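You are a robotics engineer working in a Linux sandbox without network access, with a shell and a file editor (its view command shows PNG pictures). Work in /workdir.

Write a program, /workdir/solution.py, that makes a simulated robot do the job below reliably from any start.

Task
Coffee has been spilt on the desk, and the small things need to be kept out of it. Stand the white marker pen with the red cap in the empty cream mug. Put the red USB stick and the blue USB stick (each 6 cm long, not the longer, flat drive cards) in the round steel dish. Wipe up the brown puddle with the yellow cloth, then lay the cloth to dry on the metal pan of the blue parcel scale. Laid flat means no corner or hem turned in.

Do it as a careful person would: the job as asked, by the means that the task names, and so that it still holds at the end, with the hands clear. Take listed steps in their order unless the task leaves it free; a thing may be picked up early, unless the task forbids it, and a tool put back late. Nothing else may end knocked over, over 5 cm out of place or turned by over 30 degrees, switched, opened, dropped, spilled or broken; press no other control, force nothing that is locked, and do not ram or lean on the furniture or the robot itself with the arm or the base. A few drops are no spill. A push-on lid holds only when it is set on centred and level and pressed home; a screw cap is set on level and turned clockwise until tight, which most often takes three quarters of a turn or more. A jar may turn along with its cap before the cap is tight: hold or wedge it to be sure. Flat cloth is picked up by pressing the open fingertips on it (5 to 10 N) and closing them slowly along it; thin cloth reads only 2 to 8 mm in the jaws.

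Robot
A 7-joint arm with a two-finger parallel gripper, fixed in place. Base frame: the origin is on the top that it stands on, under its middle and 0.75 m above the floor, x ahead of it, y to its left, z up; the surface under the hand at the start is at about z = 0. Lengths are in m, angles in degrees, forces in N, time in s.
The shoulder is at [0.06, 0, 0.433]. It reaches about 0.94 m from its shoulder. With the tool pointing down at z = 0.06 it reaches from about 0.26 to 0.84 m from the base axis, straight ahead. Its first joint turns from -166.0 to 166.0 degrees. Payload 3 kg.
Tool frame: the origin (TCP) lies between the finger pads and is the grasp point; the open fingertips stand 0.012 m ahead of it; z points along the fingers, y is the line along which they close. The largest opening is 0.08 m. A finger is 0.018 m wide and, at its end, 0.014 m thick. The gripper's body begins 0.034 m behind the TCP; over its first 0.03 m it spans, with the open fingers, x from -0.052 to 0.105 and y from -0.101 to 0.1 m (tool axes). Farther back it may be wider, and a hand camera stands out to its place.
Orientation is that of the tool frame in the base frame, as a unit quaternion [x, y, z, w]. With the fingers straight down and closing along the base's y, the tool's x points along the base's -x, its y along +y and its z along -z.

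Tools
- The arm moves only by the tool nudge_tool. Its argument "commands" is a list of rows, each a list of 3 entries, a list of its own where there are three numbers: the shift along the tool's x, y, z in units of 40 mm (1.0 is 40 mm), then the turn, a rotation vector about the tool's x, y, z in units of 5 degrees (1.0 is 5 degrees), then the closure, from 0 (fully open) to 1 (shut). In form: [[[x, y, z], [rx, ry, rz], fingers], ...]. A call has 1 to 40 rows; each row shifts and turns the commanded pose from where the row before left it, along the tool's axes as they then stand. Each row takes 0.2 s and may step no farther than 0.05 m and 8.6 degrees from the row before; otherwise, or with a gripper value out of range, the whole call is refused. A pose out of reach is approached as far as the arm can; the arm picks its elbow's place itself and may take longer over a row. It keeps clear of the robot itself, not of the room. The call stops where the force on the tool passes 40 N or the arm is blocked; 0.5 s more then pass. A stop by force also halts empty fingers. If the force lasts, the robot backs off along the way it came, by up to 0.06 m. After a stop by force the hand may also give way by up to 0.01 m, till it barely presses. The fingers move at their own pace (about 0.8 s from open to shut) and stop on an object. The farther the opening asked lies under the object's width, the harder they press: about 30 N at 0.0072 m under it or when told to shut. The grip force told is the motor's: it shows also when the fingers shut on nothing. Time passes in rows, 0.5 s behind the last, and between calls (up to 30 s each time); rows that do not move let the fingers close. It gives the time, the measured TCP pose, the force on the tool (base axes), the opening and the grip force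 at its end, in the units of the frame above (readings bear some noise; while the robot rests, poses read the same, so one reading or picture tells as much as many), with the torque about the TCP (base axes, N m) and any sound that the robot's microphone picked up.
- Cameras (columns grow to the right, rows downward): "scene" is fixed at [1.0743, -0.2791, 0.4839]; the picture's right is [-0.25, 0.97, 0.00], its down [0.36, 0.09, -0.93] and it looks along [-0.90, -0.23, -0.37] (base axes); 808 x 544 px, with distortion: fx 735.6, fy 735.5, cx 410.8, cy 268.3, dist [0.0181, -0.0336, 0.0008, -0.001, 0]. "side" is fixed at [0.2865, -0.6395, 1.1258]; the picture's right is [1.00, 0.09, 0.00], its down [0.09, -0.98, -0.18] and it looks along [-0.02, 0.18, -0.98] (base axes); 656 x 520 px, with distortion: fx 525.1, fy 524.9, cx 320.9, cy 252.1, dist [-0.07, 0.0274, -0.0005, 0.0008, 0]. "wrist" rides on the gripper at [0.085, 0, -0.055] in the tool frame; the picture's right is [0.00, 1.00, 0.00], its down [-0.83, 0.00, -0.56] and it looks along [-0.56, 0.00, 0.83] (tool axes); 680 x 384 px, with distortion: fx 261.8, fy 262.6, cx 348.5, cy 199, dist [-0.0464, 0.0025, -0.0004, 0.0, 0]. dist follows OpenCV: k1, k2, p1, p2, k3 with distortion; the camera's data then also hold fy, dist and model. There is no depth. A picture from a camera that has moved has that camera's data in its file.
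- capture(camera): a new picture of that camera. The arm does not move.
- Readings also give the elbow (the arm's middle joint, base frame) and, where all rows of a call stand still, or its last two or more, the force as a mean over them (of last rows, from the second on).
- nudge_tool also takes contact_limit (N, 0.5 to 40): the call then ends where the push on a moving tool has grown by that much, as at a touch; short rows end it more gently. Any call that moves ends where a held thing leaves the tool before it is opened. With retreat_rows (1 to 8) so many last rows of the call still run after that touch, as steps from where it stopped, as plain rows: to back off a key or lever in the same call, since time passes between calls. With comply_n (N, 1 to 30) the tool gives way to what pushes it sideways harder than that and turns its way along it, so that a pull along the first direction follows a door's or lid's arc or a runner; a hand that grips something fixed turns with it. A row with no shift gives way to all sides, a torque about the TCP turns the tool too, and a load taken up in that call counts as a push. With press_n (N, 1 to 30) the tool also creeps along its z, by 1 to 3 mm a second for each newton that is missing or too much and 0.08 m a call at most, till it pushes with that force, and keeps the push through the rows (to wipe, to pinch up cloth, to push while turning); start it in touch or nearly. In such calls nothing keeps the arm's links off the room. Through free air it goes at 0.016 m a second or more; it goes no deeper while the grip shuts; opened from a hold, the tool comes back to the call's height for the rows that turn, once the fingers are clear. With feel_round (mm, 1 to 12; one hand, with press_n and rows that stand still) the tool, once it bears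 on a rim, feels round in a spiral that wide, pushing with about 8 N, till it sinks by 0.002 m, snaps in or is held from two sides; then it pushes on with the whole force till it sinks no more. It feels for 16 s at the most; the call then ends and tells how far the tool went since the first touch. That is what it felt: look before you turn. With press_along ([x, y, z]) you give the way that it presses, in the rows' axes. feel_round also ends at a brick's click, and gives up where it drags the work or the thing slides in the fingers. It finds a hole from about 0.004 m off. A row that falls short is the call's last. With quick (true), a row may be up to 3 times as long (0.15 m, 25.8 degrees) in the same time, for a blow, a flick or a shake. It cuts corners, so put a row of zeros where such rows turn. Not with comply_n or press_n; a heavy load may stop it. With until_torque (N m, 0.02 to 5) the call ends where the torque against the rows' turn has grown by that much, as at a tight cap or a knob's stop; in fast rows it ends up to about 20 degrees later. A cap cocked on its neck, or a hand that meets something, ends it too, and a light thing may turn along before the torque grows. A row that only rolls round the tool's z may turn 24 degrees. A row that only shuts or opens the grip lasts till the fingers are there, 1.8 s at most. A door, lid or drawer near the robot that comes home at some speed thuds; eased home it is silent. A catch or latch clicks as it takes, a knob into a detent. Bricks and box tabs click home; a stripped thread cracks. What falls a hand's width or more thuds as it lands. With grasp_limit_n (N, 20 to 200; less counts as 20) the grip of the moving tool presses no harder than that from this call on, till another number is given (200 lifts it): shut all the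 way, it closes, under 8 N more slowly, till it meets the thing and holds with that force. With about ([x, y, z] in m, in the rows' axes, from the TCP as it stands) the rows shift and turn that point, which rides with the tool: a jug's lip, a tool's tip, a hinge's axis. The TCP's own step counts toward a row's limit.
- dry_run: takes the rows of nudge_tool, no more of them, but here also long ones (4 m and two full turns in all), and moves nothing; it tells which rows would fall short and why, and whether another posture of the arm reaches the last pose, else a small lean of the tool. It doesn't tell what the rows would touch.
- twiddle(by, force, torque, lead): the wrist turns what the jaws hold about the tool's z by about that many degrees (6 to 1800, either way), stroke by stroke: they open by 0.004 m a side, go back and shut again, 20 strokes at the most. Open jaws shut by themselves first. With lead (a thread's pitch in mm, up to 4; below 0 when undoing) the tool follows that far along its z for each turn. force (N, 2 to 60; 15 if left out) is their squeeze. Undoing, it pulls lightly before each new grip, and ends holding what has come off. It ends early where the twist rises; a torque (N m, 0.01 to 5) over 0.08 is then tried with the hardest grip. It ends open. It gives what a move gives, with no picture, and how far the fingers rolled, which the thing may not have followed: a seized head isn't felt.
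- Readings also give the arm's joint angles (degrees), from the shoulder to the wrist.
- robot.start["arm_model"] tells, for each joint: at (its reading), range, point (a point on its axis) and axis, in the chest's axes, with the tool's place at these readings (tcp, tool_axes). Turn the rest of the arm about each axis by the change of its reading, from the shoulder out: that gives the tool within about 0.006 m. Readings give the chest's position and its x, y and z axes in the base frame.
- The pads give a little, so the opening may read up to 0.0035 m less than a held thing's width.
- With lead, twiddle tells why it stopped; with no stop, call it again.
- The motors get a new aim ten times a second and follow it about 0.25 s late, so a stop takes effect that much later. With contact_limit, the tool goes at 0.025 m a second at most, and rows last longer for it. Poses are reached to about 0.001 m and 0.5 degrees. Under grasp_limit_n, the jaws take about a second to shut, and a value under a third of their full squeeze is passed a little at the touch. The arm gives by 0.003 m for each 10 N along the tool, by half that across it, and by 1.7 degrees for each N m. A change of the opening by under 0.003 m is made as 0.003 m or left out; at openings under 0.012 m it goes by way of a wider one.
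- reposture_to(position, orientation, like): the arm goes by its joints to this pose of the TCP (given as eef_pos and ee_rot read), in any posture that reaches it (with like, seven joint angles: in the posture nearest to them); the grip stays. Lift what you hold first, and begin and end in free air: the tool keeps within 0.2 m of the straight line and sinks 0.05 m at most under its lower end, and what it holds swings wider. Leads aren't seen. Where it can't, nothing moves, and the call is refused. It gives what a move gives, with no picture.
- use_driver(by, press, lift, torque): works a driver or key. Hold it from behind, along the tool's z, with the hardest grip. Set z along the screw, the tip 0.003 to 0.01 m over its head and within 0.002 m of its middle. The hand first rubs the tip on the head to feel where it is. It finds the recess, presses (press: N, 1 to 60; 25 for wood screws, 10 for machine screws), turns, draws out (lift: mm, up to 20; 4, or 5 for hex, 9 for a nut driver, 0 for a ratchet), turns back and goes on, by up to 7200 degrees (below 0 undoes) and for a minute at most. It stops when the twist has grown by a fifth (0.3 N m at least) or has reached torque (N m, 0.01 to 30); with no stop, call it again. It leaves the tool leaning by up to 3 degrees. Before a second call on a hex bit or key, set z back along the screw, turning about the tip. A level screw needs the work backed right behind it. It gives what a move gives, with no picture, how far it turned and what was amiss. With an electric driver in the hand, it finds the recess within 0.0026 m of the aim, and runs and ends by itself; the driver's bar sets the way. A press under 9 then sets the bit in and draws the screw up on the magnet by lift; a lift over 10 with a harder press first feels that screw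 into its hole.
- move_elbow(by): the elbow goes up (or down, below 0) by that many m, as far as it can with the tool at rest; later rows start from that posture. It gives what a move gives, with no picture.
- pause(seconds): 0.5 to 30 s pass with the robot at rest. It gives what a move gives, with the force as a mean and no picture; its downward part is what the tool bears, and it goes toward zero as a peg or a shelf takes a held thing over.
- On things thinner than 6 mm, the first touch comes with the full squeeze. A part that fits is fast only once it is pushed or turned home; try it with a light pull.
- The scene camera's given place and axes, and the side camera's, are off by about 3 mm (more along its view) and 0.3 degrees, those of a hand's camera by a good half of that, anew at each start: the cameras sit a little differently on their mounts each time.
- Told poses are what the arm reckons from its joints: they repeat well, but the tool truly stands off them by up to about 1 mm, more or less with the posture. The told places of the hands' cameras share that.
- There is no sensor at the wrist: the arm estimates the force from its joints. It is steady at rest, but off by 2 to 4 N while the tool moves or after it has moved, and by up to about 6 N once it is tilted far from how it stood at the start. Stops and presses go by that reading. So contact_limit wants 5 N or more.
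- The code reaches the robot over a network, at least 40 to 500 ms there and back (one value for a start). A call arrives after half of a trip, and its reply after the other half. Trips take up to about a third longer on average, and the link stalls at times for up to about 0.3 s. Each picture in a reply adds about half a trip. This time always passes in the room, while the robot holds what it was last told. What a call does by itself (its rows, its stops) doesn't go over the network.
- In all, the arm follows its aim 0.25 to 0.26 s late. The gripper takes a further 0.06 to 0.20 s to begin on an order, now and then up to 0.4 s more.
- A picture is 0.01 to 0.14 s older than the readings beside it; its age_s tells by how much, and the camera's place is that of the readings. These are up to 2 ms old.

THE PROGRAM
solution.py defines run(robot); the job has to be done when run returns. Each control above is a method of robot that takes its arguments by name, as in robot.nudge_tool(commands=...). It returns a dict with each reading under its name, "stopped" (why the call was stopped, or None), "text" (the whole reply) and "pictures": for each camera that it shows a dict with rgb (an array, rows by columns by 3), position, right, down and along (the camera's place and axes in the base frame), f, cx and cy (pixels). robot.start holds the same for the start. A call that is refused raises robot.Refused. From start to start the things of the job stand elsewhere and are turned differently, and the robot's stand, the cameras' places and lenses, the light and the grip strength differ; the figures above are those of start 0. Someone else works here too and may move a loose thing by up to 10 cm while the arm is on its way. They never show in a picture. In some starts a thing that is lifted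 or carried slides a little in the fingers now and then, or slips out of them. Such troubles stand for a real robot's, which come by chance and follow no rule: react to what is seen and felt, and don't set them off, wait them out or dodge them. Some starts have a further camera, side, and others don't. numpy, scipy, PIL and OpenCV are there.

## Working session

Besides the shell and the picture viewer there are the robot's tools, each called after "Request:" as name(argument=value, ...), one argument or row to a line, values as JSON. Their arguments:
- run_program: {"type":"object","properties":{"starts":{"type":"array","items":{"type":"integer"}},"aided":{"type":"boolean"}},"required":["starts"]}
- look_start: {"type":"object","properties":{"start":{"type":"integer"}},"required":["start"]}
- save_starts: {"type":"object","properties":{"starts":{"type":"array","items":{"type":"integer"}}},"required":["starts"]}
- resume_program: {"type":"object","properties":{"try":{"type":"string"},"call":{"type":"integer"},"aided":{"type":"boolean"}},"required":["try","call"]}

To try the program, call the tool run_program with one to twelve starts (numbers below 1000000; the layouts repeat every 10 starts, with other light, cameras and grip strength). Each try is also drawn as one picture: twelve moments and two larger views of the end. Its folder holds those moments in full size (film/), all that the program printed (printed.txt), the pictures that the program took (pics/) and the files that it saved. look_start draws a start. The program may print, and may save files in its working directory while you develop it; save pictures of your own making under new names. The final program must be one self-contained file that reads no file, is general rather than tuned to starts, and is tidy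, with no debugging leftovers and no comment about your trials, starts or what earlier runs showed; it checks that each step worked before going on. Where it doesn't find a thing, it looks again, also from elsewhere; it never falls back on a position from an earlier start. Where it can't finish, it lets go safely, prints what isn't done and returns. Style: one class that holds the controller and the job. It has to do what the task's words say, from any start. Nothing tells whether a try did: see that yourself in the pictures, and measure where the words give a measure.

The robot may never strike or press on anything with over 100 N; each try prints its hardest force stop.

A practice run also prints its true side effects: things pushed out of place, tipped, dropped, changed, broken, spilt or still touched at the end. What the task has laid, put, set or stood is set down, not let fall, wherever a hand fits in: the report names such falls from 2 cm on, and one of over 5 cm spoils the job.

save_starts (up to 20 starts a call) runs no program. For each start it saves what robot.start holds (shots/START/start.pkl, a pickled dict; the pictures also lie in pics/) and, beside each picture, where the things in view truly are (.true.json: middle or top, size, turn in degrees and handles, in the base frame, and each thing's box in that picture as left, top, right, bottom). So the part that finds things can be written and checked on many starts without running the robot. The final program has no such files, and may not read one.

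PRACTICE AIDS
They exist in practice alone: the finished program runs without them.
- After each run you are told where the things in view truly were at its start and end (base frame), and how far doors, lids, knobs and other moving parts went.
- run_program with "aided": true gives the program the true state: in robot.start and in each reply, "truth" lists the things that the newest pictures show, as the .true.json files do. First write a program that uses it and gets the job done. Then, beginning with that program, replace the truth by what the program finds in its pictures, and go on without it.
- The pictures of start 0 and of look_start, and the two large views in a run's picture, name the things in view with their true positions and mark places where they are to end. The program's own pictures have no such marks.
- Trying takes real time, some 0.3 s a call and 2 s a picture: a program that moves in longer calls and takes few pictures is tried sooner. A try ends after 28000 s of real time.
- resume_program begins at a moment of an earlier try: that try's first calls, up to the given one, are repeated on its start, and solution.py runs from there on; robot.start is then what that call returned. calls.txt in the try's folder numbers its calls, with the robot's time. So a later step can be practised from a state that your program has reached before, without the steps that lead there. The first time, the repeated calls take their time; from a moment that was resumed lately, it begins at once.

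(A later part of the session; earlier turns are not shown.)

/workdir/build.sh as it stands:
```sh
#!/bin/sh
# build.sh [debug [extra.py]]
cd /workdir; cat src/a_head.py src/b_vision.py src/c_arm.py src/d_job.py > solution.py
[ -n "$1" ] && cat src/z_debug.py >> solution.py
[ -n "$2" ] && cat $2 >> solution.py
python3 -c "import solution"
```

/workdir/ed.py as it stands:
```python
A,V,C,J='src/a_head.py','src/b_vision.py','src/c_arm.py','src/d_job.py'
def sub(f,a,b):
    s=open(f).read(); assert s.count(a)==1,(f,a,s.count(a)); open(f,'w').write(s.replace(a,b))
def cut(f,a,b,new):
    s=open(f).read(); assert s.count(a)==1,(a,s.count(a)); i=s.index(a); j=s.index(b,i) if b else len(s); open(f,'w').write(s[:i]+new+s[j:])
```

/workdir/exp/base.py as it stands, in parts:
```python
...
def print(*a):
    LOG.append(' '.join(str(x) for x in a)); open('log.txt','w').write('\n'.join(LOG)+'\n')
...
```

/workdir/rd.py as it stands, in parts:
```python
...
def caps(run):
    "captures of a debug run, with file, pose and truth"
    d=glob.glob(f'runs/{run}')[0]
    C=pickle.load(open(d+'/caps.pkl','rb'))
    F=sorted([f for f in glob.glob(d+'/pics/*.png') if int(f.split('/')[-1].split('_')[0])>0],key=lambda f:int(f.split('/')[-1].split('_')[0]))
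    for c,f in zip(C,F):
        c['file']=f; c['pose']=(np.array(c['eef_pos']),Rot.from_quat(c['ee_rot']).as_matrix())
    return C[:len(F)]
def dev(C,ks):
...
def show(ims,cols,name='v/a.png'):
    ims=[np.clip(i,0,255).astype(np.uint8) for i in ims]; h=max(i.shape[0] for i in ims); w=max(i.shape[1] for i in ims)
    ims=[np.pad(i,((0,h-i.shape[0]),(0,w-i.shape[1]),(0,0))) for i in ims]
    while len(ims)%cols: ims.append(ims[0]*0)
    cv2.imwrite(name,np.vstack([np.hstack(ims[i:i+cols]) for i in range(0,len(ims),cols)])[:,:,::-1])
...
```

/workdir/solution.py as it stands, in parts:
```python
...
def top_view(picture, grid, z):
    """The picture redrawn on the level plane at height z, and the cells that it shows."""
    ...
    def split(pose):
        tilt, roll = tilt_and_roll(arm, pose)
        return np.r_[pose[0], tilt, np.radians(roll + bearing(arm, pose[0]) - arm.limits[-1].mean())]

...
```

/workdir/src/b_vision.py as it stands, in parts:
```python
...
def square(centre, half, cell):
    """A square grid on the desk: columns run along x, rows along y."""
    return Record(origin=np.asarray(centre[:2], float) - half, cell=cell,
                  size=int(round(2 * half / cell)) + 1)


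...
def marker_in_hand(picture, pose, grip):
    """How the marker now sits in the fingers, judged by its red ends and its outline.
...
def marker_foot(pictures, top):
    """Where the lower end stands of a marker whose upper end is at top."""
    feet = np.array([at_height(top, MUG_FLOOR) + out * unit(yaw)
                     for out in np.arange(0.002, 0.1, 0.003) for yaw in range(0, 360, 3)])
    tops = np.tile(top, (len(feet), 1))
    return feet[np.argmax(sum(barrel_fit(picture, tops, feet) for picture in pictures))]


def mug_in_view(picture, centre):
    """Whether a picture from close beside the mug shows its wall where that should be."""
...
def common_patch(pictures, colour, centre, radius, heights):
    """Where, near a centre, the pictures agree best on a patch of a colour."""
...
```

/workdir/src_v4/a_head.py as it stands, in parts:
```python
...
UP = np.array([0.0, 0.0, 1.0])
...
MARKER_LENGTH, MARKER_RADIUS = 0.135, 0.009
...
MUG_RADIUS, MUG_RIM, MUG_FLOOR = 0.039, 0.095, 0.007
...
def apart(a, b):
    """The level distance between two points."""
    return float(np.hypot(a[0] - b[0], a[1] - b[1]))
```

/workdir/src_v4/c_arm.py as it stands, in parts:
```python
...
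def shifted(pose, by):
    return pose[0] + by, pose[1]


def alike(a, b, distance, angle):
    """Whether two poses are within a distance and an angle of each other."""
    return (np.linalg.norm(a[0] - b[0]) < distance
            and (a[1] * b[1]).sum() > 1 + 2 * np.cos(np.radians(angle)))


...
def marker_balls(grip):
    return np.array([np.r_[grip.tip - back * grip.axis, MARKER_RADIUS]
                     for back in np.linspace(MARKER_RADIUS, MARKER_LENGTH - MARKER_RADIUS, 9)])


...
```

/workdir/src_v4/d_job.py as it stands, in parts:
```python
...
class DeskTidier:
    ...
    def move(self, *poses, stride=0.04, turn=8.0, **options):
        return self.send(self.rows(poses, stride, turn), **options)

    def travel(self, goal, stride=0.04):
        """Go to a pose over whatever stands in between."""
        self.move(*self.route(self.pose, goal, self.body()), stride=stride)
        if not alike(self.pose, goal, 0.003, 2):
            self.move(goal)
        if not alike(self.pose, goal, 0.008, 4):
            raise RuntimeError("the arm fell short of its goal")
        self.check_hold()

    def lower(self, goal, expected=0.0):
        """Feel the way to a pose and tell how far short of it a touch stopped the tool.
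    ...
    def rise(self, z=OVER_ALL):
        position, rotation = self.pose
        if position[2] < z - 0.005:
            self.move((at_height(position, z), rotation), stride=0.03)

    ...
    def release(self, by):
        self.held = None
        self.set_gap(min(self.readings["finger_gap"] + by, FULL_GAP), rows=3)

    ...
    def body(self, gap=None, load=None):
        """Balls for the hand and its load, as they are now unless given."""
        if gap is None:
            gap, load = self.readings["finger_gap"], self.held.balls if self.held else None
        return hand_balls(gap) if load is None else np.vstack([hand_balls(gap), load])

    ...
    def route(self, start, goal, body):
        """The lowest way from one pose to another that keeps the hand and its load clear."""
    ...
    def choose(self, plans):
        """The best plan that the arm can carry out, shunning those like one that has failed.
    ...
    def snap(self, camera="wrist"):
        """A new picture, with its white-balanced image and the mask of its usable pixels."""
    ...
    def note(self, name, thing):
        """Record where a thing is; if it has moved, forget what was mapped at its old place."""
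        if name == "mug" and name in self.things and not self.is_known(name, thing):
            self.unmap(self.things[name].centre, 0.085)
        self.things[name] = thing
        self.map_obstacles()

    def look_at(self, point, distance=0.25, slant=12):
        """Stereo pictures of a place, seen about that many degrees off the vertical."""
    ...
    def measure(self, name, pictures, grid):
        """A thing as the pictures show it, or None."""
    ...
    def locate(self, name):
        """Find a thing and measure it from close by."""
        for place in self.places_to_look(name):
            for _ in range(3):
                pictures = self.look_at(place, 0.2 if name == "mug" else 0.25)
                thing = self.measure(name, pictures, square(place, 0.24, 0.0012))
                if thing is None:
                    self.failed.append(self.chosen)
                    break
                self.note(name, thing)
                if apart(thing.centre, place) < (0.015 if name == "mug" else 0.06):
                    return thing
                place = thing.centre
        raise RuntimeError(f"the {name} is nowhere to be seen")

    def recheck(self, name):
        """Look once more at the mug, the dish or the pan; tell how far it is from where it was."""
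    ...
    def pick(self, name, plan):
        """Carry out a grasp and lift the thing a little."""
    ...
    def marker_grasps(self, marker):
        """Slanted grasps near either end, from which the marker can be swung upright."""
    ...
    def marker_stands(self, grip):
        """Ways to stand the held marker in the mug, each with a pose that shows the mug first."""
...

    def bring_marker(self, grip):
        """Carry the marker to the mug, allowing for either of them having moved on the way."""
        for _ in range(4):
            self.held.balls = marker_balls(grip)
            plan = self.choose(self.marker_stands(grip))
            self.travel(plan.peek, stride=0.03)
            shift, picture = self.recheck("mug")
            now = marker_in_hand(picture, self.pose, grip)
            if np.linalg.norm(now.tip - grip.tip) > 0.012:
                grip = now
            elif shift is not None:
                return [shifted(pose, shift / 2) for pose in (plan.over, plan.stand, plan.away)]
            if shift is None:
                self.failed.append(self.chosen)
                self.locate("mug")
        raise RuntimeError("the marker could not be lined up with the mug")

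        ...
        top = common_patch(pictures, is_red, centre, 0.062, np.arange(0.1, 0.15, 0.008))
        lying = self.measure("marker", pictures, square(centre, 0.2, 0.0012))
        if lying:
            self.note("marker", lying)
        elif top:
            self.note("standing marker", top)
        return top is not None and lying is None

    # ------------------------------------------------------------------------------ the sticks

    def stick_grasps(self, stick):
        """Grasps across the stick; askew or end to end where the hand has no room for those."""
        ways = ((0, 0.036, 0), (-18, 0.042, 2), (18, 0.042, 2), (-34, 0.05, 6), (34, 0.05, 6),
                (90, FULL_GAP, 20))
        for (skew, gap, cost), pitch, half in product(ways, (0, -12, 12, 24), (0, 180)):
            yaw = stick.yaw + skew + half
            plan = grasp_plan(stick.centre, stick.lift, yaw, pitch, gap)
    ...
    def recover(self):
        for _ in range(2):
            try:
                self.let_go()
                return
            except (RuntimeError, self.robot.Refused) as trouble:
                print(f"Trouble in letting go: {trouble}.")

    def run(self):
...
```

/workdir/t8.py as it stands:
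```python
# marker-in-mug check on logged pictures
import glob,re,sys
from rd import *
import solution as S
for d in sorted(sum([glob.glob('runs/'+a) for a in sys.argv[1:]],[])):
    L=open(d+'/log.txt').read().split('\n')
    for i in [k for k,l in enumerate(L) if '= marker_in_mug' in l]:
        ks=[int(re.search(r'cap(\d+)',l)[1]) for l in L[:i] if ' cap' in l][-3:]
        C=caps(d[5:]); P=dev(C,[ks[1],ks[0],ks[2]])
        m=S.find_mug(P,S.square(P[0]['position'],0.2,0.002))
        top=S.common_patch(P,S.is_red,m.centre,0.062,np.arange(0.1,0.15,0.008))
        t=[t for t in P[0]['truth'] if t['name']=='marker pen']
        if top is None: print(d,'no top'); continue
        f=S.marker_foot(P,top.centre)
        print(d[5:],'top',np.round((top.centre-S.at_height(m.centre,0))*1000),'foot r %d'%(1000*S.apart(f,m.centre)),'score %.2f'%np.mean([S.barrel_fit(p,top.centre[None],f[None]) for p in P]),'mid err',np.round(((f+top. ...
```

```bash
cd /workdir && cat > /tmp/e.py <<'E'
from ed import *
cut(J,'    def bring_marker(self, grip):','    # ------------------------------------------------------------------------------ the sticks','''    def bring_marker(self, grasp):
        """Carry the marker to the mug, allowing for either of them having moved on the way."""
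        for _ in range(6):
            plan = self.choose(self.marker_stands(grasp.grip))
            self.travel(plan.peek, stride=0.03)
            shift, picture = self.recheck("mug")
            grip = marker_in_hand(picture, self.pose, grasp.grip)
            if np.linalg.norm(grip.tip - grasp.grip.tip) > 0.011:
                grasp.grip, self.held.balls = grip, marker_balls(grip)
            elif shift is not None:
                return [shifted(pose, shift / 2) for pose in (plan.over, plan.stand, plan.away)]
            if shift is None:
                self.failed.append(self.chosen)
                self.locate("mug")
        raise RuntimeError("the marker could not be lined up with the mug")

    def stand_marker(self):
        if "marker" in self.handled and self.marker_in_mug():
            return
        self.locate("mug")
        grasp = self.choose(self.marker_grasps(self.locate("marker")))
        self.pick("marker", grasp)
        for _ in range(4):
            over, stand, away = self.bring_marker(grasp)
            self.travel(over, stride=0.03)
            short = self.lower(shifted(stand, -0.014 * UP), expected=0.022)
            if 0.002 < short < 0.045 and mug_in_view(self.snap(), self.things["mug"].centre):
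                break
            self.failed.append(self.chosen)
            self.move(shifted(over, 0.01 * UP), stride=0.02)
        else:
            raise RuntimeError("the marker did not go into the mug")
        self.move(shifted(self.pose, 0.002 * UP))
        self.release(0.022)
        self.move(away, stride=0.012)
        self.rise(0.2)
        if not self.marker_in_mug():
            raise RuntimeError("the marker is not in the mug")

    def marker_in_mug(self):
        """Whether a red end stands out over the mug, with the barrel running down into it."""
        pictures = self.look_at(self.things["mug"].centre, 0.2)
        centre = self.things["mug"].centre
        top = common_patch(pictures, is_red, centre, 0.062, np.arange(0.1, 0.15, 0.008))
        lying = self.measure("marker", pictures, square(centre, 0.2, 0.0012))
        if lying:
            self.note("marker", lying)
        if lying or top is None:
            return False
        self.note("standing marker", top)
        return apart(marker_foot(pictures, top.centre), centre) < MUG_RADIUS + MARKER_RADIUS

''')
sub(J,'''        self.move(*self.route(self.pose, goal, self.body()), stride=stride)
        if not alike(self.pose, goal, 0.003, 2):
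            self.move(goal)
''','''        for _ in range(3):
            self.move(*self.route(self.pose, goal, self.body()), stride=stride)
            if alike(self.pose, goal, 0.003, 2):
                break
''')
E
python3 - < /tmp/e.py; grep -h "^    #[0-9]* t" runs/01[37]_*/log.txt | awk '{print $4}' | sort -n | uniq -c | tail -12; python3 - <<'E'
import glob,re
# calls that ended early without a stop: time shorter than rows*0.2
for d in sorted(glob.glob('/workdir/runs/01[3-7]_*')):
    t0=0
    for l in open(d+'/log.txt'):
        m=re.match(r'    #(\d+) t (\S+) (\d+)',l)
        if m:
            t=float(m[2])
            if t-t0<int(m[3])*.2 and 'stopped' not in l: print(d[-12:],l.strip()[:150])
            t0=t
E
```

```text
      9 24
      6 25
     15 26
     11 27
     19 28
     24 29
     16 30
     18 31
     22 32
      3 33
      3 34
      2 39
/013_start38 #61 t 62.2 22  <[264,-32,138] y86 t31> F [-1.0, 1.0, -1.4] gap 0.0157 40.7 q [-15,5,15,174,-84,33,-3]
/017_start48 #63 t 56.1 23  <[265,-32,139] y86 t32> F [0.4, -1.2, 0.9] gap 0.0158 38.3 q [13,4,-12,174,-82,31,-4]
```

```bash
cd /workdir && cat > /tmp/e.py <<'E'
from ed import *
sub(J,'''        for _ in range(3):
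            self.move(*self.route(self.pose, goal, self.body()), stride=stride)
            if alike(self.pose, goal, 0.003, 2):
                break
''','''        for _ in range(2):
            self.move(*self.route(self.pose, goal, self.body()), stride=stride)
            if alike(self.pose, goal, 0.003, 2):
                break
        else:
            self.move(goal, stride=stride)
''')
E
python3 - < /tmp/e.py; ./build.sh debug
```

```text
(no output)
```

Request:
run_program(
  starts=[48,50,51,52,53,54,55,56,57,59],
  aided=true,
)

```text
start 48: the program ran to its end; ended at 332 s after 299 calls; force stops 0; side effects: none; picture: runs/018_start48/film.png
truly, at the start (base frame, m): marker pen middle [0.259, -0.093, 0.009], turned -93.0 degrees; mug top [0.45, -0.18, 0.007], turned -90.0 degrees; usb stick middle [0.513, -0.3, 0.005], turned 27.0 degrees; dish top [0.32, -0.26, 0.014], turned 180.0 degrees; usb stick middle [0.559, -0.541, 0.005], turned 48.0 degrees; yellow microfibre cloth middle [0.598, -0.053, 0.003], its own corners [[0.673, 0.033, 0.003], [0.516, 0.021, 0.006], [0.525, -0.135, 0.003], [0.682, -0.124, 0.005]], 100% lying open; parcel scale pan top [0.66, -0.312, 0.032], turned 180.0 degrees; mug middle [0.45, -0.198, 0.048], turned -90.0 degrees; scale tare key middle [0.598, -0.208, 0.024], slid to -0.0 (shut 0.0, open 0.002); steel parts dish middle [0.32, -0.26, 0.021], turned 180.0 degrees; scale pan middle [0.66, -0.312, 0.03], slid to -0.0 (shut 0.0, open 0.004); parcel scale middle [0.66, -0.29, 0.011], turned 180.0 degrees; returned memory module middle [0.205, -0.235, 0.002], turned -166.0 degrees; spare heat sink middle [0.3, -0.42, 0.016], turned -180.0 degrees; spray head middle [0.42, -0.56, 0.124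], slid to 0.0 (shut 0.0, open 0.005)
truly, at the end (base frame, m): marker pen middle [0.447, -0.195, 0.072], turned 80.0 degrees; mug top [0.45, -0.18, 0.007], turned -90.0 degrees; usb stick middle [0.319, -0.234, 0.019], turned 30.0 degrees; dish top [0.32, -0.26, 0.014], turned -180.0 degrees; usb stick middle [0.321, -0.288, 0.019], turned -151.0 degrees; yellow microfibre cloth middle [0.659, -0.31, 0.035], its own corners [[0.583, -0.226, 0.035], [0.576, -0.382, 0.037], [0.732, -0.39, 0.035], [0.737, -0.233, 0.036]], 100% lying open; parcel scale pan top [0.66, -0.312, 0.032], turned 180.0 degrees; scale pan middle [0.66, -0.312, 0.03], slid to -0.0 (shut 0.0, open 0.004); parcel scale middle [0.66, -0.29, 0.011], turned 180.0 degrees; scale tare key middle [0.598, -0.208, 0.024], slid to -0.0 (shut 0.0, open 0.002); bud pot lid middle [0.755, -0.57, 0.081], turned -180.0 degrees; mug middle [0.45, -0.198, 0.048], turned -90.0 degrees; cotton bud middle [0.753, -0.553, 0.04], turned 7.0 degrees; cotton bud middle [0.741, -0.559, 0.04], turned 52.0 degrees; cotton bud middle [0.766, -0.556, 0.04], turned -38.0 degrees; cotton bud middle [0.738, -0.572, 0.04], turned 97.0 degrees
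truly, parts that move: scale tare key slides from 0 (shut) to 2 (open) mm: -0 at the start, -0 to -0 on the way, -0 at the end; scale pan slides from 0 (shut) to 4 (open) mm: -0 at the start, -0 to 0.4 on the way, -0 at the end; spray head slides from 0 (shut) to 5 (open) mm: 0 at the start, 0 to 0 on the way, 0 at the end
Trouble: the marker slipped out of the fingers.
The job is done.

start 50: the program ran to its end; ended at 326 s after 264 calls; force stops 0; side effects: none; picture: runs/018_start50/film.png
truly, at the start (base frame, m): marker pen middle [0.156, -0.171, 0.009], turned -15.0 degrees; mug top [0.262, -0.445, 0.007], turned -135.0 degrees; usb stick middle [0.235, -0.576, 0.005], turned -125.0 degrees; dish top [0.156, -0.367, 0.014], turned -138.0 degrees; usb stick middle [0.115, -0.699, 0.005], turned -168.0 degrees; yellow microfibre cloth middle [0.456, -0.46, 0.003], its own corners [[0.57, -0.452, 0.003], [0.451, -0.35, 0.006], [0.346, -0.467, 0.003], [0.465, -0.569, 0.005]], 100% lying open; parcel scale pan top [0.317, -0.687, 0.032], turned 135.0 degrees; mug middle [0.249, -0.458, 0.048], turned -135.0 degrees; steel parts dish middle [0.156, -0.367, 0.021], turned -138.0 degrees; returned memory module middle [0.049, -0.311, 0.002], turned 149.0 degrees; scale tare key middle [0.346, -0.57, 0.024], slid to -0.0 (shut 0.0, open 0.002); spare memory module middle [-0.011, -0.279, 0.002], turned 116.0 degrees; spare heat sink middle [-0.014, -0.509, 0.016], turned 135.0 degrees
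truly, at the end (base frame, m): marker pen middle [0.25, -0.432, 0.073], turned 140.0 degrees; mug top [0.262, -0.445, 0.007], turned -135.0 degrees; usb stick middle [0.136, -0.378, 0.019], turned -90.0 degrees; dish top [0.156, -0.367, 0.014], turned -138.0 degrees; usb stick middle [0.177, -0.375, 0.019], turned -90.0 degrees; yellow microfibre cloth middle [0.315, -0.691, 0.035], its own corners [[0.317, -0.577, 0.035], [0.205, -0.686, 0.037], [0.313, -0.799, 0.035], [0.425, -0.689, 0.036]], 100% lying open; parcel scale pan top [0.317, -0.687, 0.032], turned 135.0 degrees; scale pan middle [0.316, -0.688, 0.03], slid to -0.0 (shut 0.0, open 0.004); parcel scale middle [0.332, -0.672, 0.011], turned 135.0 degrees; scale tare key middle [0.346, -0.57, 0.024], slid to -0.0 (shut 0.0, open 0.002); mug middle [0.249, -0.458, 0.048], turned -135.0 degrees; bud pot lid middle [0.202, -0.937, 0.081], turned 135.0 degrees; cotton bud middle [0.212, -0.923, 0.04], turned -38.0 degrees; cotton bud middle [0.199, -0.92, 0.04], turned 7.0 degrees; cotton bud middle [0.219, -0.935, 0.04], turned -83.0 degrees; cotton bud middle [0.188, -0.926, 0.04], turned 52.0 degrees
truly, parts that move: scale tare key slides from 0 (shut) to 2 (open) mm: -0 at the start, -0 to -0 on the way, -0 at the end; scale pan slides from 0 (shut) to 4 (open) mm: -0 at the start, -0 to 0.5 on the way, -0 at the end; spray head slides from 0 (shut) to 5 (open) mm: 0 at the start, 0 to 0 on the way, 0 at the end
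The job is done.

start 51: the program ran to its end; ended at 445 s after 292 calls; force stops 0; side effects: none; picture: runs/018_start51/film.png
truly, at the start (base frame, m): marker pen middle [0.274, 0.112, 0.009], turned 3.0 degrees; mug top [0.542, -0.151, 0.007], turned 165.0 degrees; usb stick middle [0.499, -0.253, 0.005], turned 152.0 degrees; dish top [0.37, -0.21, 0.014], turned 180.0 degrees; usb stick middle [0.552, -0.404, 0.005], turned 13.0 degrees; yellow microfibre cloth middle [0.648, -0.004, 0.003], its own corners [[0.723, 0.083, 0.003], [0.566, 0.071, 0.006], [0.575, -0.086, 0.003], [0.732, -0.074, 0.005]], 100% lying open; parcel scale pan top [0.71, -0.262, 0.032], turned 180.0 degrees; mug middle [0.525, -0.147, 0.048], turned 165.0 degrees; steel parts dish middle [0.37, -0.21, 0.021], turned 180.0 degrees; spare heat sink middle [0.35, -0.37, 0.016], turned 180.0 degrees; spray head middle [0.47, -0.51, 0.124], slid to 0.0 (shut 0.0, open 0.005); blue microfibre cloth middle [0.317, -0.482, 0.603], its own corners [[0.374, -0.429, 0.603], [0.269, -0.429, 0.606], [0.261, -0.533, 0.603], [0.366, -0.534, 0.604]], 100% lying open; scale tare key middle [0.648, -0.158, 0.024], slid to -0.0 (shut 0.0, open 0.002); paste pot lid middle [0.22, -0.36, 0.023], turned 180.0 degrees; spare memory module middle [0.19, -0.205, 0.002], turned 161.0 degrees; paper note middle [0.655, -0.433, 0.601], its own corners [[0.687, -0.39, 0.6], [0.612, -0.401, 0.6], [0.622, -0.476, 0.6], [0.698, -0.466, 0.6]], 100% lying open
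truly, at the end (base frame, m): marker pen middle [0.551, -0.137, 0.073], turned 58.0 degrees; mug top [0.542, -0.151, 0.007], turned 165.0 degrees; usb stick middle [0.376, -0.19, 0.019], turned 150.0 degrees; dish top [0.37, -0.21, 0.014], turned 180.0 degrees; usb stick middle [0.363, -0.232, 0.019], turned -32.0 degrees; yellow microfibre cloth middle [0.706, -0.262, 0.035], its own corners [[0.627, -0.181, 0.035], [0.626, -0.338, 0.036], [0.783, -0.34, 0.035], [0.779, -0.183, 0.037]], 100% lying open; parcel scale pan top [0.71, -0.262, 0.032], turned 180.0 degrees; scale pan middle [0.71, -0.263, 0.03], slid to -0.0 (shut 0.0, open 0.004); parcel scale middle [0.71, -0.24, 0.011], turned 180.0 degrees; scale tare key middle [0.648, -0.158, 0.024], slid to -0.0 (shut 0.0, open 0.002); mug middle [0.525, -0.147, 0.048], turned 165.0 degrees; bud pot lid middle [0.805, -0.52, 0.081], turned 180.0 degrees; cotton bud middle [0.803, -0.503, 0.04], turned 7.0 degrees; cotton bud middle [0.791, -0.51, 0.04], turned 52.0 degrees; cotton bud middle [0.816, -0.507, 0.04], turned -38.0 degrees; cotton bud middle [0.788, -0.522, 0.04], turned 97.0 degrees
truly, parts that move: spray head slides from 0 (shut) to 5 (open) mm: 0 at the start, 0 to 0 on the way, 0 at the end; scale tare key slides from 0 (shut) to 2 (open) mm: -0 at the start, -0 to -0 on the way, -0 at the end; scale pan slides from 0 (shut) to 4 (open) mm: -0 at the start, -0 to 0.6 on the way, -0 at the end
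The job is done.

start 52: the program ran to its end; ended at 363 s after 290 calls; force stops 0; side effects: none; picture: runs/018_start52/film.png
truly, at the start (base frame, m): marker pen middle [0.25, 0.299, 0.009], turned -33.0 degrees; mug top [0.41, 0.226, 0.007], turned -45.0 degrees; usb stick middle [0.27, 0.157, 0.005], turned -156.0 degrees; dish top [0.375, 0.078, 0.014], turned -135.0 degrees; usb stick middle [0.556, 0.009, 0.005], turned -2.0 degrees; yellow microfibre cloth middle [0.425, 0.42, 0.003], its own corners [[0.417, 0.535, 0.003], [0.314, 0.415, 0.006], [0.431, 0.311, 0.003], [0.534, 0.43, 0.005]], 100% lying open; parcel scale pan top [0.652, 0.282, 0.032], turned -135.0 degrees; rescue disc middle [0.452, -0.212, 0.063], turned -135.0 degrees; backup disc middle [0.472, -0.232, 0.063], turned -135.0 degrees; paste pot lid middle [0.375, -0.134, 0.023], turned -135.0 degrees; drivers disc middle [0.492, -0.251, 0.063], turned -135.0 degrees; thermal paste pot middle [0.375, -0.134, 0.012], turned -135.0 degrees; spare heat sink middle [0.474, -0.049, 0.016], turned -135.0 degrees; disc rack middle [0.474, -0.233, 0.023], turned -135.0 degrees; green precision screwdriver middle [0.585, -0.175, 0.068], turned 175.0 degrees; pen pot middle [0.587, -0.148, 0.049], turned -135.0 degrees
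truly, at the end (base frame, m): marker pen middle [0.4, 0.209, 0.073], turned 60.0 degrees; mug top [0.41, 0.226, 0.007], turned -45.0 degrees; usb stick middle [0.386, 0.056, 0.019], turned -134.0 degrees; dish top [0.375, 0.078, 0.014], turned -135.0 degrees; usb stick middle [0.368, 0.098, 0.019], turned 16.0 degrees; yellow microfibre cloth middle [0.651, 0.279, 0.035], its own corners [[0.538, 0.281, 0.035], [0.646, 0.169, 0.037], [0.759, 0.276, 0.035], [0.649, 0.388, 0.036]], 100% lying open; parcel scale pan top [0.652, 0.282, 0.032], turned -135.0 degrees; scale pan middle [0.652, 0.281, 0.03], slid to -0.0 (shut 0.0, open 0.004); parcel scale middle [0.636, 0.297, 0.011], turned -135.0 degrees; scale tare key middle [0.535, 0.311, 0.024], slid to -0.0 (shut 0.0, open 0.002); mug middle [0.423, 0.214, 0.048], turned -45.0 degrees; bud pot lid middle [0.902, 0.166, 0.081], turned -135.0 degrees; cotton bud middle [0.888, 0.177, 0.04], turned 52.0 degrees; cotton bud middle [0.884, 0.164, 0.04], turned 97.0 degrees; cotton bud middle [0.9, 0.184, 0.04], turned 7.0 degrees; cotton bud middle [0.891, 0.153, 0.04], turned 142.0 degrees
truly, parts that move: scale tare key slides from 0 (shut) to 2 (open) mm: -0 at the start, -0 to -0 on the way, -0 at the end; scale pan slides from 0 (shut) to 4 (open) mm: -0 at the start, -0 to 0.4 on the way, -0 at the end; spray head slides from 0 (shut) to 5 (open) mm: 0 at the start, 0 to 0 on the way, 0 at the end; top pedestal drawer slides from 0 (shut) to 455 (open) mm: 0 at the start, 0 to 0 on the way, 0 at the end
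Trouble: the marker is not where it was.
The job is done.

start 53: the program ran to its end; ended at 369 s after 325 calls; force stops 0; side effects: none; picture: runs/018_start53/film.png
truly, at the start (base frame, m): marker pen middle [0.198, 0.267, 0.009], turned -111.0 degrees; mug top [0.389, 0.211, 0.007], turned -146.0 degrees; usb stick middle [0.595, 0.236, 0.005], turned 157.0 degrees; dish top [0.484, 0.091, 0.014], turned 45.0 degrees; usb stick middle [0.657, 0.12, 0.005], turned -89.0 degrees; yellow microfibre cloth middle [0.496, 0.42, 0.003], its own corners [[0.488, 0.535, 0.003], [0.385, 0.415, 0.006], [0.502, 0.311, 0.003], [0.605, 0.43, 0.005]], 100% lying open; parcel scale pan top [0.723, 0.282, 0.032], turned -135.0 degrees; steel parts dish middle [0.484, 0.091, 0.021], turned 45.0 degrees; mug middle [0.374, 0.201, 0.048], turned -146.0 degrees; spare heat sink middle [0.544, -0.049, 0.016], turned -135.0 degrees; returned memory module middle [0.346, 0.014, 0.002], turned -121.0 degrees; paste pot lid middle [0.446, -0.134, 0.023], turned -135.0 degrees; spray head middle [0.728, -0.063, 0.124], slid to 0.0 (shut 0.0, open 0.005); blue microfibre cloth middle [0.6, -0.152, 0.603], its own corners [[0.603, -0.074, 0.603], [0.529, -0.148, 0.606], [0.597, -0.227, 0.603], [0.671, -0.154, 0.604]], 100% lying open; thermal paste pot middle [0.446, -0.134, 0.012], turned -135.0 degrees; spare memory module middle [0.315, -0.046, 0.002], turned -154.0 degrees
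truly, at the end (base frame, m): marker pen middle [0.378, 0.206, 0.07], turned 19.0 degrees; mug top [0.389, 0.211, 0.007], turned -146.0 degrees; usb stick middle [0.509, 0.094, 0.019], turned 75.0 degrees; dish top [0.484, 0.091, 0.014], turned 45.0 degrees; usb stick middle [0.465, 0.087, 0.019], turned -76.0 degrees; yellow microfibre cloth middle [0.725, 0.28, 0.035], its own corners [[0.611, 0.278, 0.035], [0.725, 0.17, 0.037], [0.835, 0.281, 0.035], [0.72, 0.389, 0.036]], 100% lying open; parcel scale pan top [0.723, 0.282, 0.032], turned -135.0 degrees; scale pan middle [0.723, 0.281, 0.03], slid to -0.0 (shut 0.0, open 0.004); parcel scale middle [0.707, 0.297, 0.011], turned -135.0 degrees; scale tare key middle [0.605, 0.311, 0.024], slid to -0.0 (shut 0.0, open 0.002); bud pot lid middle [0.972, 0.166, 0.081], turned -135.0 degrees; cotton bud middle [0.959, 0.177, 0.04], turned 52.0 degrees; cotton bud middle [0.955, 0.164, 0.04], turned 97.0 degrees; cotton bud middle [0.97, 0.184, 0.04], turned 7.0 degrees; cotton bud middle [0.962, 0.153, 0.04], turned 142.0 degrees; cotton bud middle [0.983, 0.18, 0.04], turned -38.0 degrees
truly, parts that move: spray head slides from 0 (shut) to 5 (open) mm: 0 at the start, 0 to 0 on the way, 0 at the end; scale tare key slides from 0 (shut) to 2 (open) mm: -0 at the start, -0 to -0 on the way, -0 at the end; scale pan slides from 0 (shut) to 4 (open) mm: -0 at the start, -0 to 0.5 on the way, -0 at the end; top pedestal drawer slides from 0 (shut) to 455 (open) mm: 0 at the start, 0 to 0 on the way, 0 at the end
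Trouble: the blue stick is not where it was.
The job is done.

start 54: the program ran to its end; ended at 439 s after 342 calls; force stops 0; side effects: none; picture: runs/018_start54/film.png
truly, at the start (base frame, m): marker pen middle [0.264, 0.051, 0.009], turned 5.0 degrees; mug top [0.48, 0.089, 0.007], turned 157.0 degrees; usb stick middle [0.492, -0.216, 0.005], turned -140.0 degrees; dish top [0.37, -0.21, 0.014], turned 180.0 degrees; usb stick middle [0.725, -0.416, 0.005], turned -104.0 degrees; yellow microfibre cloth middle [0.648, -0.004, 0.003], its own corners [[0.723, 0.083, 0.003], [0.566, 0.071, 0.006], [0.575, -0.086, 0.003], [0.732, -0.074, 0.005]], 100% lying open; parcel scale pan top [0.71, -0.262, 0.032], turned 180.0 degrees; rescue disc middle [0.22, -0.47, 0.063], turned 180.0 degrees; backup disc middle [0.22, -0.498, 0.063], turned 180.0 degrees; paste pot lid middle [0.22, -0.36, 0.023], turned 180.0 degrees; spare heat sink middle [0.35, -0.37, 0.016], turned 180.0 degrees; drivers disc middle [0.22, -0.526, 0.063], turned 180.0 degrees; thermal paste pot middle [0.22, -0.36, 0.012], turned 180.0 degrees; spray head middle [0.47, -0.51, 0.124], slid to 0.0 (shut 0.0, open 0.005); green precision screwdriver middle [0.339, -0.538, 0.068], turned 130.0 degrees; pen pot middle [0.36, -0.52, 0.049], turned 180.0 degrees
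truly, at the end (base frame, m): marker pen middle [0.465, 0.081, 0.073], turned -153.0 degrees; mug top [0.48, 0.089, 0.007], turned 157.0 degrees; usb stick middle [0.384, -0.225, 0.019], turned 173.0 degrees; dish top [0.37, -0.21, 0.014], turned 180.0 degrees; usb stick middle [0.37, -0.184, 0.019], turned 45.0 degrees; yellow microfibre cloth middle [0.708, -0.264, 0.035], its own corners [[0.63, -0.181, 0.035], [0.626, -0.337, 0.037], [0.782, -0.344, 0.035], [0.786, -0.189, 0.036]], 100% lying open; parcel scale pan top [0.71, -0.262, 0.032], turned 180.0 degrees; scale pan middle [0.71, -0.263, 0.03], slid to -0.0 (shut 0.0, open 0.004); parcel scale middle [0.71, -0.24, 0.011], turned 180.0 degrees; scale tare key middle [0.648, -0.158, 0.024], slid to -0.0 (shut 0.0, open 0.002); bud pot lid middle [0.805, -0.52, 0.081], turned 180.0 degrees; cotton bud middle [0.803, -0.503, 0.04], turned 7.0 degrees; cotton bud middle [0.791, -0.51, 0.04], turned 52.0 degrees; cotton bud middle [0.816, -0.507, 0.04], turned -38.0 degrees; cotton bud middle [0.788, -0.522, 0.04], turned 97.0 degrees; cotton bud pot middle [0.805, -0.52, 0.041], turned 180.0 degrees
truly, parts that move: spray head slides from 0 (shut) to 5 (open) mm: 0 at the start, 0 to 0 on the way, 0 at the end; scale tare key slides from 0 (shut) to 2 (open) mm: -0 at the start, -0 to -0 on the way, -0 at the end; scale pan slides from 0 (shut) to 4 (open) mm: -0 at the start, -0 to 0.6 on the way, -0 at the end; top pedestal drawer slides from 0 (shut) to 455 (open) mm: 0 at the start, 0 to 0 on the way, 0 at the end
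Trouble: the red stick slipped out of the fingers.
The job is done.

start 55: the program ran to its end; ended at 338 s after 303 calls; force stops 0; side effects: none; picture: runs/018_start55/film.png
truly, at the start (base frame, m): marker pen middle [0.266, 0.177, 0.009], turned -171.0 degrees; mug top [0.514, 0.121, 0.007], turned -45.0 degrees; usb stick middle [0.366, 0.156, 0.005], turned -141.0 degrees; dish top [0.41, 0.043, 0.014], turned -135.0 degrees; usb stick middle [0.724, -0.006, 0.005], turned -111.0 degrees; yellow microfibre cloth middle [0.46, 0.385, 0.003], its own corners [[0.452, 0.499, 0.003], [0.35, 0.38, 0.006], [0.467, 0.276, 0.003], [0.569, 0.395, 0.005]], 100% lying open; parcel scale pan top [0.687, 0.246, 0.032], turned -135.0 degrees; rescue disc middle [0.488, -0.247, 0.063], turned -135.0 degrees; paste pot lid middle [0.41, -0.17, 0.023], turned -135.0 degrees; spare heat sink middle [0.509, -0.085, 0.016], turned -135.0 degrees; thermal paste pot middle [0.41, -0.17, 0.012], turned -135.0 degrees; spray head middle [0.693, -0.099, 0.124], slid to 0.0 (shut 0.0, open 0.005); backup disc middle [0.508, -0.267, 0.063], turned -135.0 degrees; steel parts dish middle [0.41, 0.043, 0.021], turned -135.0 degrees; drivers disc middle [0.527, -0.287, 0.063], turned -135.0 degrees; pen pot middle [0.622, -0.184, 0.049], turned -135.0 degrees
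truly, at the end (base frame, m): marker pen middle [0.504, 0.105, 0.073], turned 40.0 degrees; mug top [0.514, 0.121, 0.007], turned -45.0 degrees; usb stick middle [0.391, 0.028, 0.019], turned 154.0 degrees; dish top [0.41, 0.043, 0.014], turned -135.0 degrees; usb stick middle [0.425, 0.062, 0.019], turned 0.0 degrees; yellow microfibre cloth middle [0.687, 0.246, 0.035], its own corners [[0.573, 0.248, 0.035], [0.683, 0.136, 0.037], [0.796, 0.244, 0.035], [0.686, 0.354, 0.036]], 100% lying open; parcel scale pan top [0.687, 0.246, 0.032], turned -135.0 degrees; scale pan middle [0.688, 0.246, 0.03], slid to -0.0 (shut 0.0, open 0.004); parcel scale middle [0.672, 0.262, 0.011], turned -135.0 degrees; scale tare key middle [0.57, 0.276, 0.024], slid to -0.0 (shut 0.0, open 0.002); mug middle [0.527, 0.108, 0.048], turned -45.0 degrees; bud pot lid middle [0.937, 0.131, 0.081], turned -135.0 degrees; cotton bud middle [0.923, 0.142, 0.04], turned 52.0 degrees; cotton bud middle [0.92, 0.129, 0.04], turned 97.0 degrees; cotton bud middle [0.935, 0.148, 0.04], turned 7.0 degrees; cotton bud middle [0.926, 0.117, 0.04], turned 142.0 degrees
truly, parts that move: spray head slides from 0 (shut) to 5 (open) mm: 0 at the start, 0 to 0 on the way, 0 at the end; scale tare key slides from 0 (shut) to 2 (open) mm: -0 at the start, -0 to -0 on the way, -0 at the end; scale pan slides from 0 (shut) to 4 (open) mm: -0 at the start, -0 to 0.6 on the way, -0 at the end; top pedestal drawer slides from 0 (shut) to 455 (open) mm: 0 at the start, 0 to 0 on the way, 0 at the end
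The job is done.

start 56: the program ran to its end; ended at 324 s after 279 calls; force stops 0; side effects: none; picture: runs/018_start56/film.png
truly, at the start (base frame, m): marker pen middle [0.209, 0.242, 0.009], turned 84.0 degrees; mug top [0.41, 0.226, 0.007], turned -45.0 degrees; usb stick middle [0.51, 0.131, 0.005], turned -87.0 degrees; dish top [0.375, 0.078, 0.014], turned -135.0 degrees; usb stick middle [0.716, 0.067, 0.005], turned 4.0 degrees; yellow microfibre cloth middle [0.425, 0.42, 0.003], its own corners [[0.417, 0.535, 0.003], [0.314, 0.415, 0.006], [0.431, 0.311, 0.003], [0.534, 0.43, 0.005]], 100% lying open; parcel scale pan top [0.652, 0.282, 0.032], turned -135.0 degrees; rescue disc middle [0.452, -0.212, 0.063], turned -135.0 degrees; backup disc middle [0.472, -0.232, 0.063], turned -135.0 degrees; drivers disc middle [0.492, -0.251, 0.063], turned -135.0 degrees; paste pot lid middle [0.375, -0.134, 0.023], turned -135.0 degrees; thermal paste pot middle [0.375, -0.134, 0.012], turned -135.0 degrees; disc rack middle [0.474, -0.233, 0.023], turned -135.0 degrees; green precision screwdriver middle [0.585, -0.175, 0.068], turned 175.0 degrees; spare heat sink middle [0.474, -0.049, 0.016], turned -135.0 degrees; pen pot middle [0.587, -0.148, 0.049], turned -135.0 degrees
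truly, at the end (base frame, m): marker pen middle [0.403, 0.211, 0.073], turned -111.0 degrees; mug top [0.41, 0.226, 0.007], turned -45.0 degrees; usb stick middle [0.395, 0.085, 0.019], turned -60.0 degrees; dish top [0.375, 0.078, 0.014], turned -135.0 degrees; usb stick middle [0.354, 0.055, 0.019], turned -90.0 degrees; yellow microfibre cloth middle [0.652, 0.281, 0.035], its own corners [[0.539, 0.283, 0.035], [0.647, 0.171, 0.037], [0.759, 0.278, 0.035], [0.649, 0.39, 0.036]], 100% lying open; parcel scale pan top [0.652, 0.282, 0.032], turned -135.0 degrees; scale pan middle [0.652, 0.281, 0.03], slid to -0.0 (shut 0.0, open 0.004); parcel scale middle [0.636, 0.297, 0.011], turned -135.0 degrees; scale tare key middle [0.535, 0.311, 0.024], slid to -0.0 (shut 0.0, open 0.002); mug middle [0.423, 0.214, 0.048], turned -45.0 degrees; bud pot lid middle [0.902, 0.166, 0.081], turned -135.0 degrees; cotton bud middle [0.888, 0.177, 0.04], turned 52.0 degrees; cotton bud middle [0.884, 0.164, 0.04], turned 97.0 degrees; cotton bud middle [0.9, 0.184, 0.04], turned 7.0 degrees; cotton bud middle [0.891, 0.153, 0.04], turned 142.0 degrees
truly, parts that move: scale tare key slides from 0 (shut) to 2 (open) mm: -0 at the start, -0 to -0 on the way, -0 at the end; scale pan slides from 0 (shut) to 4 (open) mm: -0 at the start, -0 to 0.5 on the way, -0 at the end; spray head slides from 0 (shut) to 5 (open) mm: 0 at the start, 0 to 0 on the way, 0 at the end; top pedestal drawer slides from 0 (shut) to 455 (open) mm: 0 at the start, 0 to 0 on the way, 0 at the end
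The job is done.

start 57: the program ran to its end; ended at 290 s after 266 calls; force stops 0; side effects: none; picture: runs/018_start57/film.png
truly, at the start (base frame, m): marker pen middle [0.309, 0.302, 0.009], turned 129.0 degrees; mug top [0.467, 0.171, 0.007], turned -40.0 degrees; usb stick middle [0.56, 0.075, 0.005], turned 28.0 degrees; dish top [0.332, 0.106, 0.014], turned 134.0 degrees; usb stick middle [0.792, -0.032, 0.005], turned -98.0 degrees; yellow microfibre cloth middle [0.46, 0.385, 0.003], its own corners [[0.452, 0.499, 0.003], [0.35, 0.38, 0.006], [0.467, 0.276, 0.003], [0.569, 0.395, 0.005]], 100% lying open; parcel scale pan top [0.687, 0.246, 0.032], turned -135.0 degrees; mug middle [0.481, 0.159, 0.048], turned -40.0 degrees; steel parts dish middle [0.332, 0.106, 0.021], turned 134.0 degrees; scale tare key middle [0.57, 0.276, 0.024], slid to -0.0 (shut 0.0, open 0.002)
truly, at the end (base frame, m): marker pen middle [0.447, 0.169, 0.074], turned -171.0 degrees; mug top [0.467, 0.171, 0.007], turned -40.0 degrees; usb stick middle [0.352, 0.092, 0.019], turned 45.0 degrees; dish top [0.332, 0.106, 0.014], turned 134.0 degrees; usb stick middle [0.312, 0.108, 0.019], turned -90.0 degrees; yellow microfibre cloth middle [0.686, 0.244, 0.035], its own corners [[0.573, 0.245, 0.035], [0.683, 0.134, 0.037], [0.795, 0.243, 0.035], [0.683, 0.353, 0.037]], 100% lying open; parcel scale pan top [0.687, 0.246, 0.032], turned -135.0 degrees; scale pan middle [0.688, 0.246, 0.03], slid to -0.0 (shut 0.0, open 0.004); parcel scale middle [0.672, 0.262, 0.011], turned -135.0 degrees; scale tare key middle [0.57, 0.276, 0.024], slid to -0.0 (shut 0.0, open 0.002); mug middle [0.481, 0.159, 0.048], turned -40.0 degrees; bud pot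 lid middle [0.937, 0.131, 0.081], turned -135.0 degrees; cotton bud middle [0.923, 0.142, 0.04], turned 52.0 degrees; cotton bud middle [0.92, 0.129, 0.04], turned 97.0 degrees; cotton bud middle [0.935, 0.148, 0.04], turned 7.0 degrees; cotton bud middle [0.926, 0.117, 0.04], turned 142.0 degrees
truly, parts that move: scale tare key slides from 0 (shut) to 2 (open) mm: -0 at the start, -0 to -0 on the way, -0 at the end; scale pan slides from 0 (shut) to 4 (open) mm: -0 at the start, -0 to 0.4 on the way, -0 at the end; spray head slides from 0 (shut) to 5 (open) mm: 0 at the start, 0 to 0 on the way, 0 at the end; top pedestal drawer slides from 0 (shut) to 455 (open) mm: 0 at the start, 0 to 0 on the way, 0 at the end
The job is done.

start 59: the program ran to its end; ended at 405 s after 265 calls; force stops 0; side effects: none; picture: runs/018_start59/film.png
truly, at the start (base frame, m): marker pen middle [0.344, -0.023, 0.009], turned 107.0 degrees; mug top [0.514, -0.239, 0.007], turned -171.0 degrees; usb stick middle [0.443, -0.386, 0.005], turned 46.0 degrees; dish top [0.32, -0.26, 0.014], turned 180.0 degrees; usb stick middle [0.545, -0.577, 0.005], turned -69.0 degrees; yellow microfibre cloth middle [0.598, -0.054, 0.003], its own corners [[0.673, 0.033, 0.003], [0.516, 0.021, 0.006], [0.525, -0.136, 0.003], [0.682, -0.124, 0.005]], 100% lying open; parcel scale pan top [0.66, -0.312, 0.032], turned 180.0 degrees; paste pot lid middle [0.17, -0.41, 0.023], turned 180.0 degrees; rescue disc middle [0.17, -0.52, 0.063], turned 180.0 degrees; thermal paste pot middle [0.17, -0.41, 0.012], turned 180.0 degrees; backup disc middle [0.17, -0.548, 0.063], turned 180.0 degrees; drivers disc middle [0.17, -0.576, 0.063], turned 180.0 degrees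; test key middle [-0.03, -0.373, 0.036], slid to -0.0 (shut 0.0, open 0.002); memory tester middle [0.0, -0.4, 0.02], turned 180.0 degrees; spare memory module middle [0.14, -0.255, 0.002], turned 161.0 degrees; disc rack middle [0.17, -0.55, 0.023], turned 180.0 degrees
truly, at the end (base frame, m): marker pen middle [0.496, -0.239, 0.073], turned -180.0 degrees; mug top [0.514, -0.239, 0.007], turned -171.0 degrees; usb stick middle [0.347, -0.263, 0.019], turned 60.0 degrees; dish top [0.32, -0.26, 0.014], turned 180.0 degrees; usb stick middle [0.308, -0.24, 0.019], turned 45.0 degrees; yellow microfibre cloth middle [0.657, -0.311, 0.035], its own corners [[0.583, -0.227, 0.035], [0.574, -0.383, 0.037], [0.73, -0.391, 0.035], [0.735, -0.234, 0.037]], 100% lying open; parcel scale pan top [0.66, -0.312, 0.032], turned 180.0 degrees; scale pan middle [0.66, -0.313, 0.03], slid to -0.0 (shut 0.0, open 0.004); parcel scale middle [0.66, -0.29, 0.011], turned 180.0 degrees; scale tare key middle [0.598, -0.208, 0.024], slid to -0.0 (shut 0.0, open 0.002); mug middle [0.496, -0.242, 0.048], turned -171.0 degrees; bud pot lid middle [0.755, -0.57, 0.081], turned 180.0 degrees; cotton bud middle [0.753, -0.553, 0.04], turned 7.0 degrees; cotton bud middle [0.741, -0.56, 0.04], turned 52.0 degrees; cotton bud middle [0.766, -0.557, 0.04], turned -38.0 degrees; cotton bud middle [0.738, -0.572, 0.04], turned 97.0 degrees
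truly, parts that move: test key slides from 0 (shut) to 2 (open) mm: -0 at the start, -0 to -0 on the way, -0 at the end; scale tare key slides from 0 (shut) to 2 (open) mm: -0 at the start, -0 to -0 on the way, -0 at the end; scale pan slides from 0 (shut) to 4 (open) mm: -0 at the start, -0 to 0.5 on the way, -0 at the end; spray head slides from 0 (shut) to 5 (open) mm: 0 at the start, 0 to 0 on the way, 0 at the end
The job is done.
```

```bash
cd /workdir; cat > pw.py <<'E'
# puddle before/after: pw.py globs
import glob,re,sys
from rd import *
import solution as S
ims=[]
for d in sorted(sum([glob.glob('runs/'+a) for a in sys.argv[1:]],[])):
    L=open(d+'/log.txt').read().split('\n'); C=caps(d[5:])
    c=np.array(eval(re.search(r'centre=(\[.*?\])',[l for l in L if '= find_puddle' in l][0])[1]))/1000
    I=[k for k,l in enumerate(L) if '= stains_at' in l]
    for i in (I[0],I[-1]):
        ks=[int(re.search(r'cap(\d+)',l)[1]) for l in L[:i] if ' cap' in l][-2:-1]
        im,_=S.top_view(dev(C,ks)[0],S.square(c,.08,.0008),0); im=np.ascontiguousarray(255*(np.clip(im,0,255)/255)**.6).astype(np.uint8)
        cv2.putText(im,d[-2:]+' %d'%len(I),(2,12),0,.45,(0,255,0)); ims.append(im)
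show(ims,8)
E
python3 pw.py '017_*' '018_*'; grep -h "left the tool\|in_hand" runs/018_*/log.txt | cut -c1-200
```

```text
    #61 t 53.8 5  <[265,-31,86] y86 t31> F [-0.1, -0.3, 1.9] gap 0.0 22.6 q [51,30,-43,165,-89,10,14] stopped in row 5: the held thing left the tool; the commanded pose is  
  = in_hand {tip=[75,0,94] axis=[695,0,719]}
  = in_hand {tip=[75,0,94] axis=[695,0,719]}
  = in_hand {tip=[94,0,68] axis=[848,0,530]}
  = in_hand {tip=[95,0,66] axis=[866,0,500]}
  = in_hand {tip=[96,0,69] axis=[848,0,530]}
  = in_hand {tip=[88,0,78] axis=[788,0,616]}
  = in_hand {tip=[88,0,78] axis=[788,0,616]}
  = in_hand {tip=[96,0,68] axis=[848,0,530]}
  = in_hand {tip=[96,0,68] axis=[848,0,530]}
    #95 t 112.7 11  <[380,-226,90] y-19 t0> F [0.8, 0.9, 0.4] gap 0.0 17.0 q [-45,27,2,150,-40,4,16] stopped in row 10: the held thing left the tool; the commanded pose is 
  = in_hand {tip=[100,0,59] axis=[883,0,469]}
  = in_hand {tip=[95,0,66] axis=[848,0,530]}
  = in_hand {tip=[95,0,68] axis=[883,0,469]}
  = in_hand {tip=[93,0,69] axis=[848,0,530]}
```

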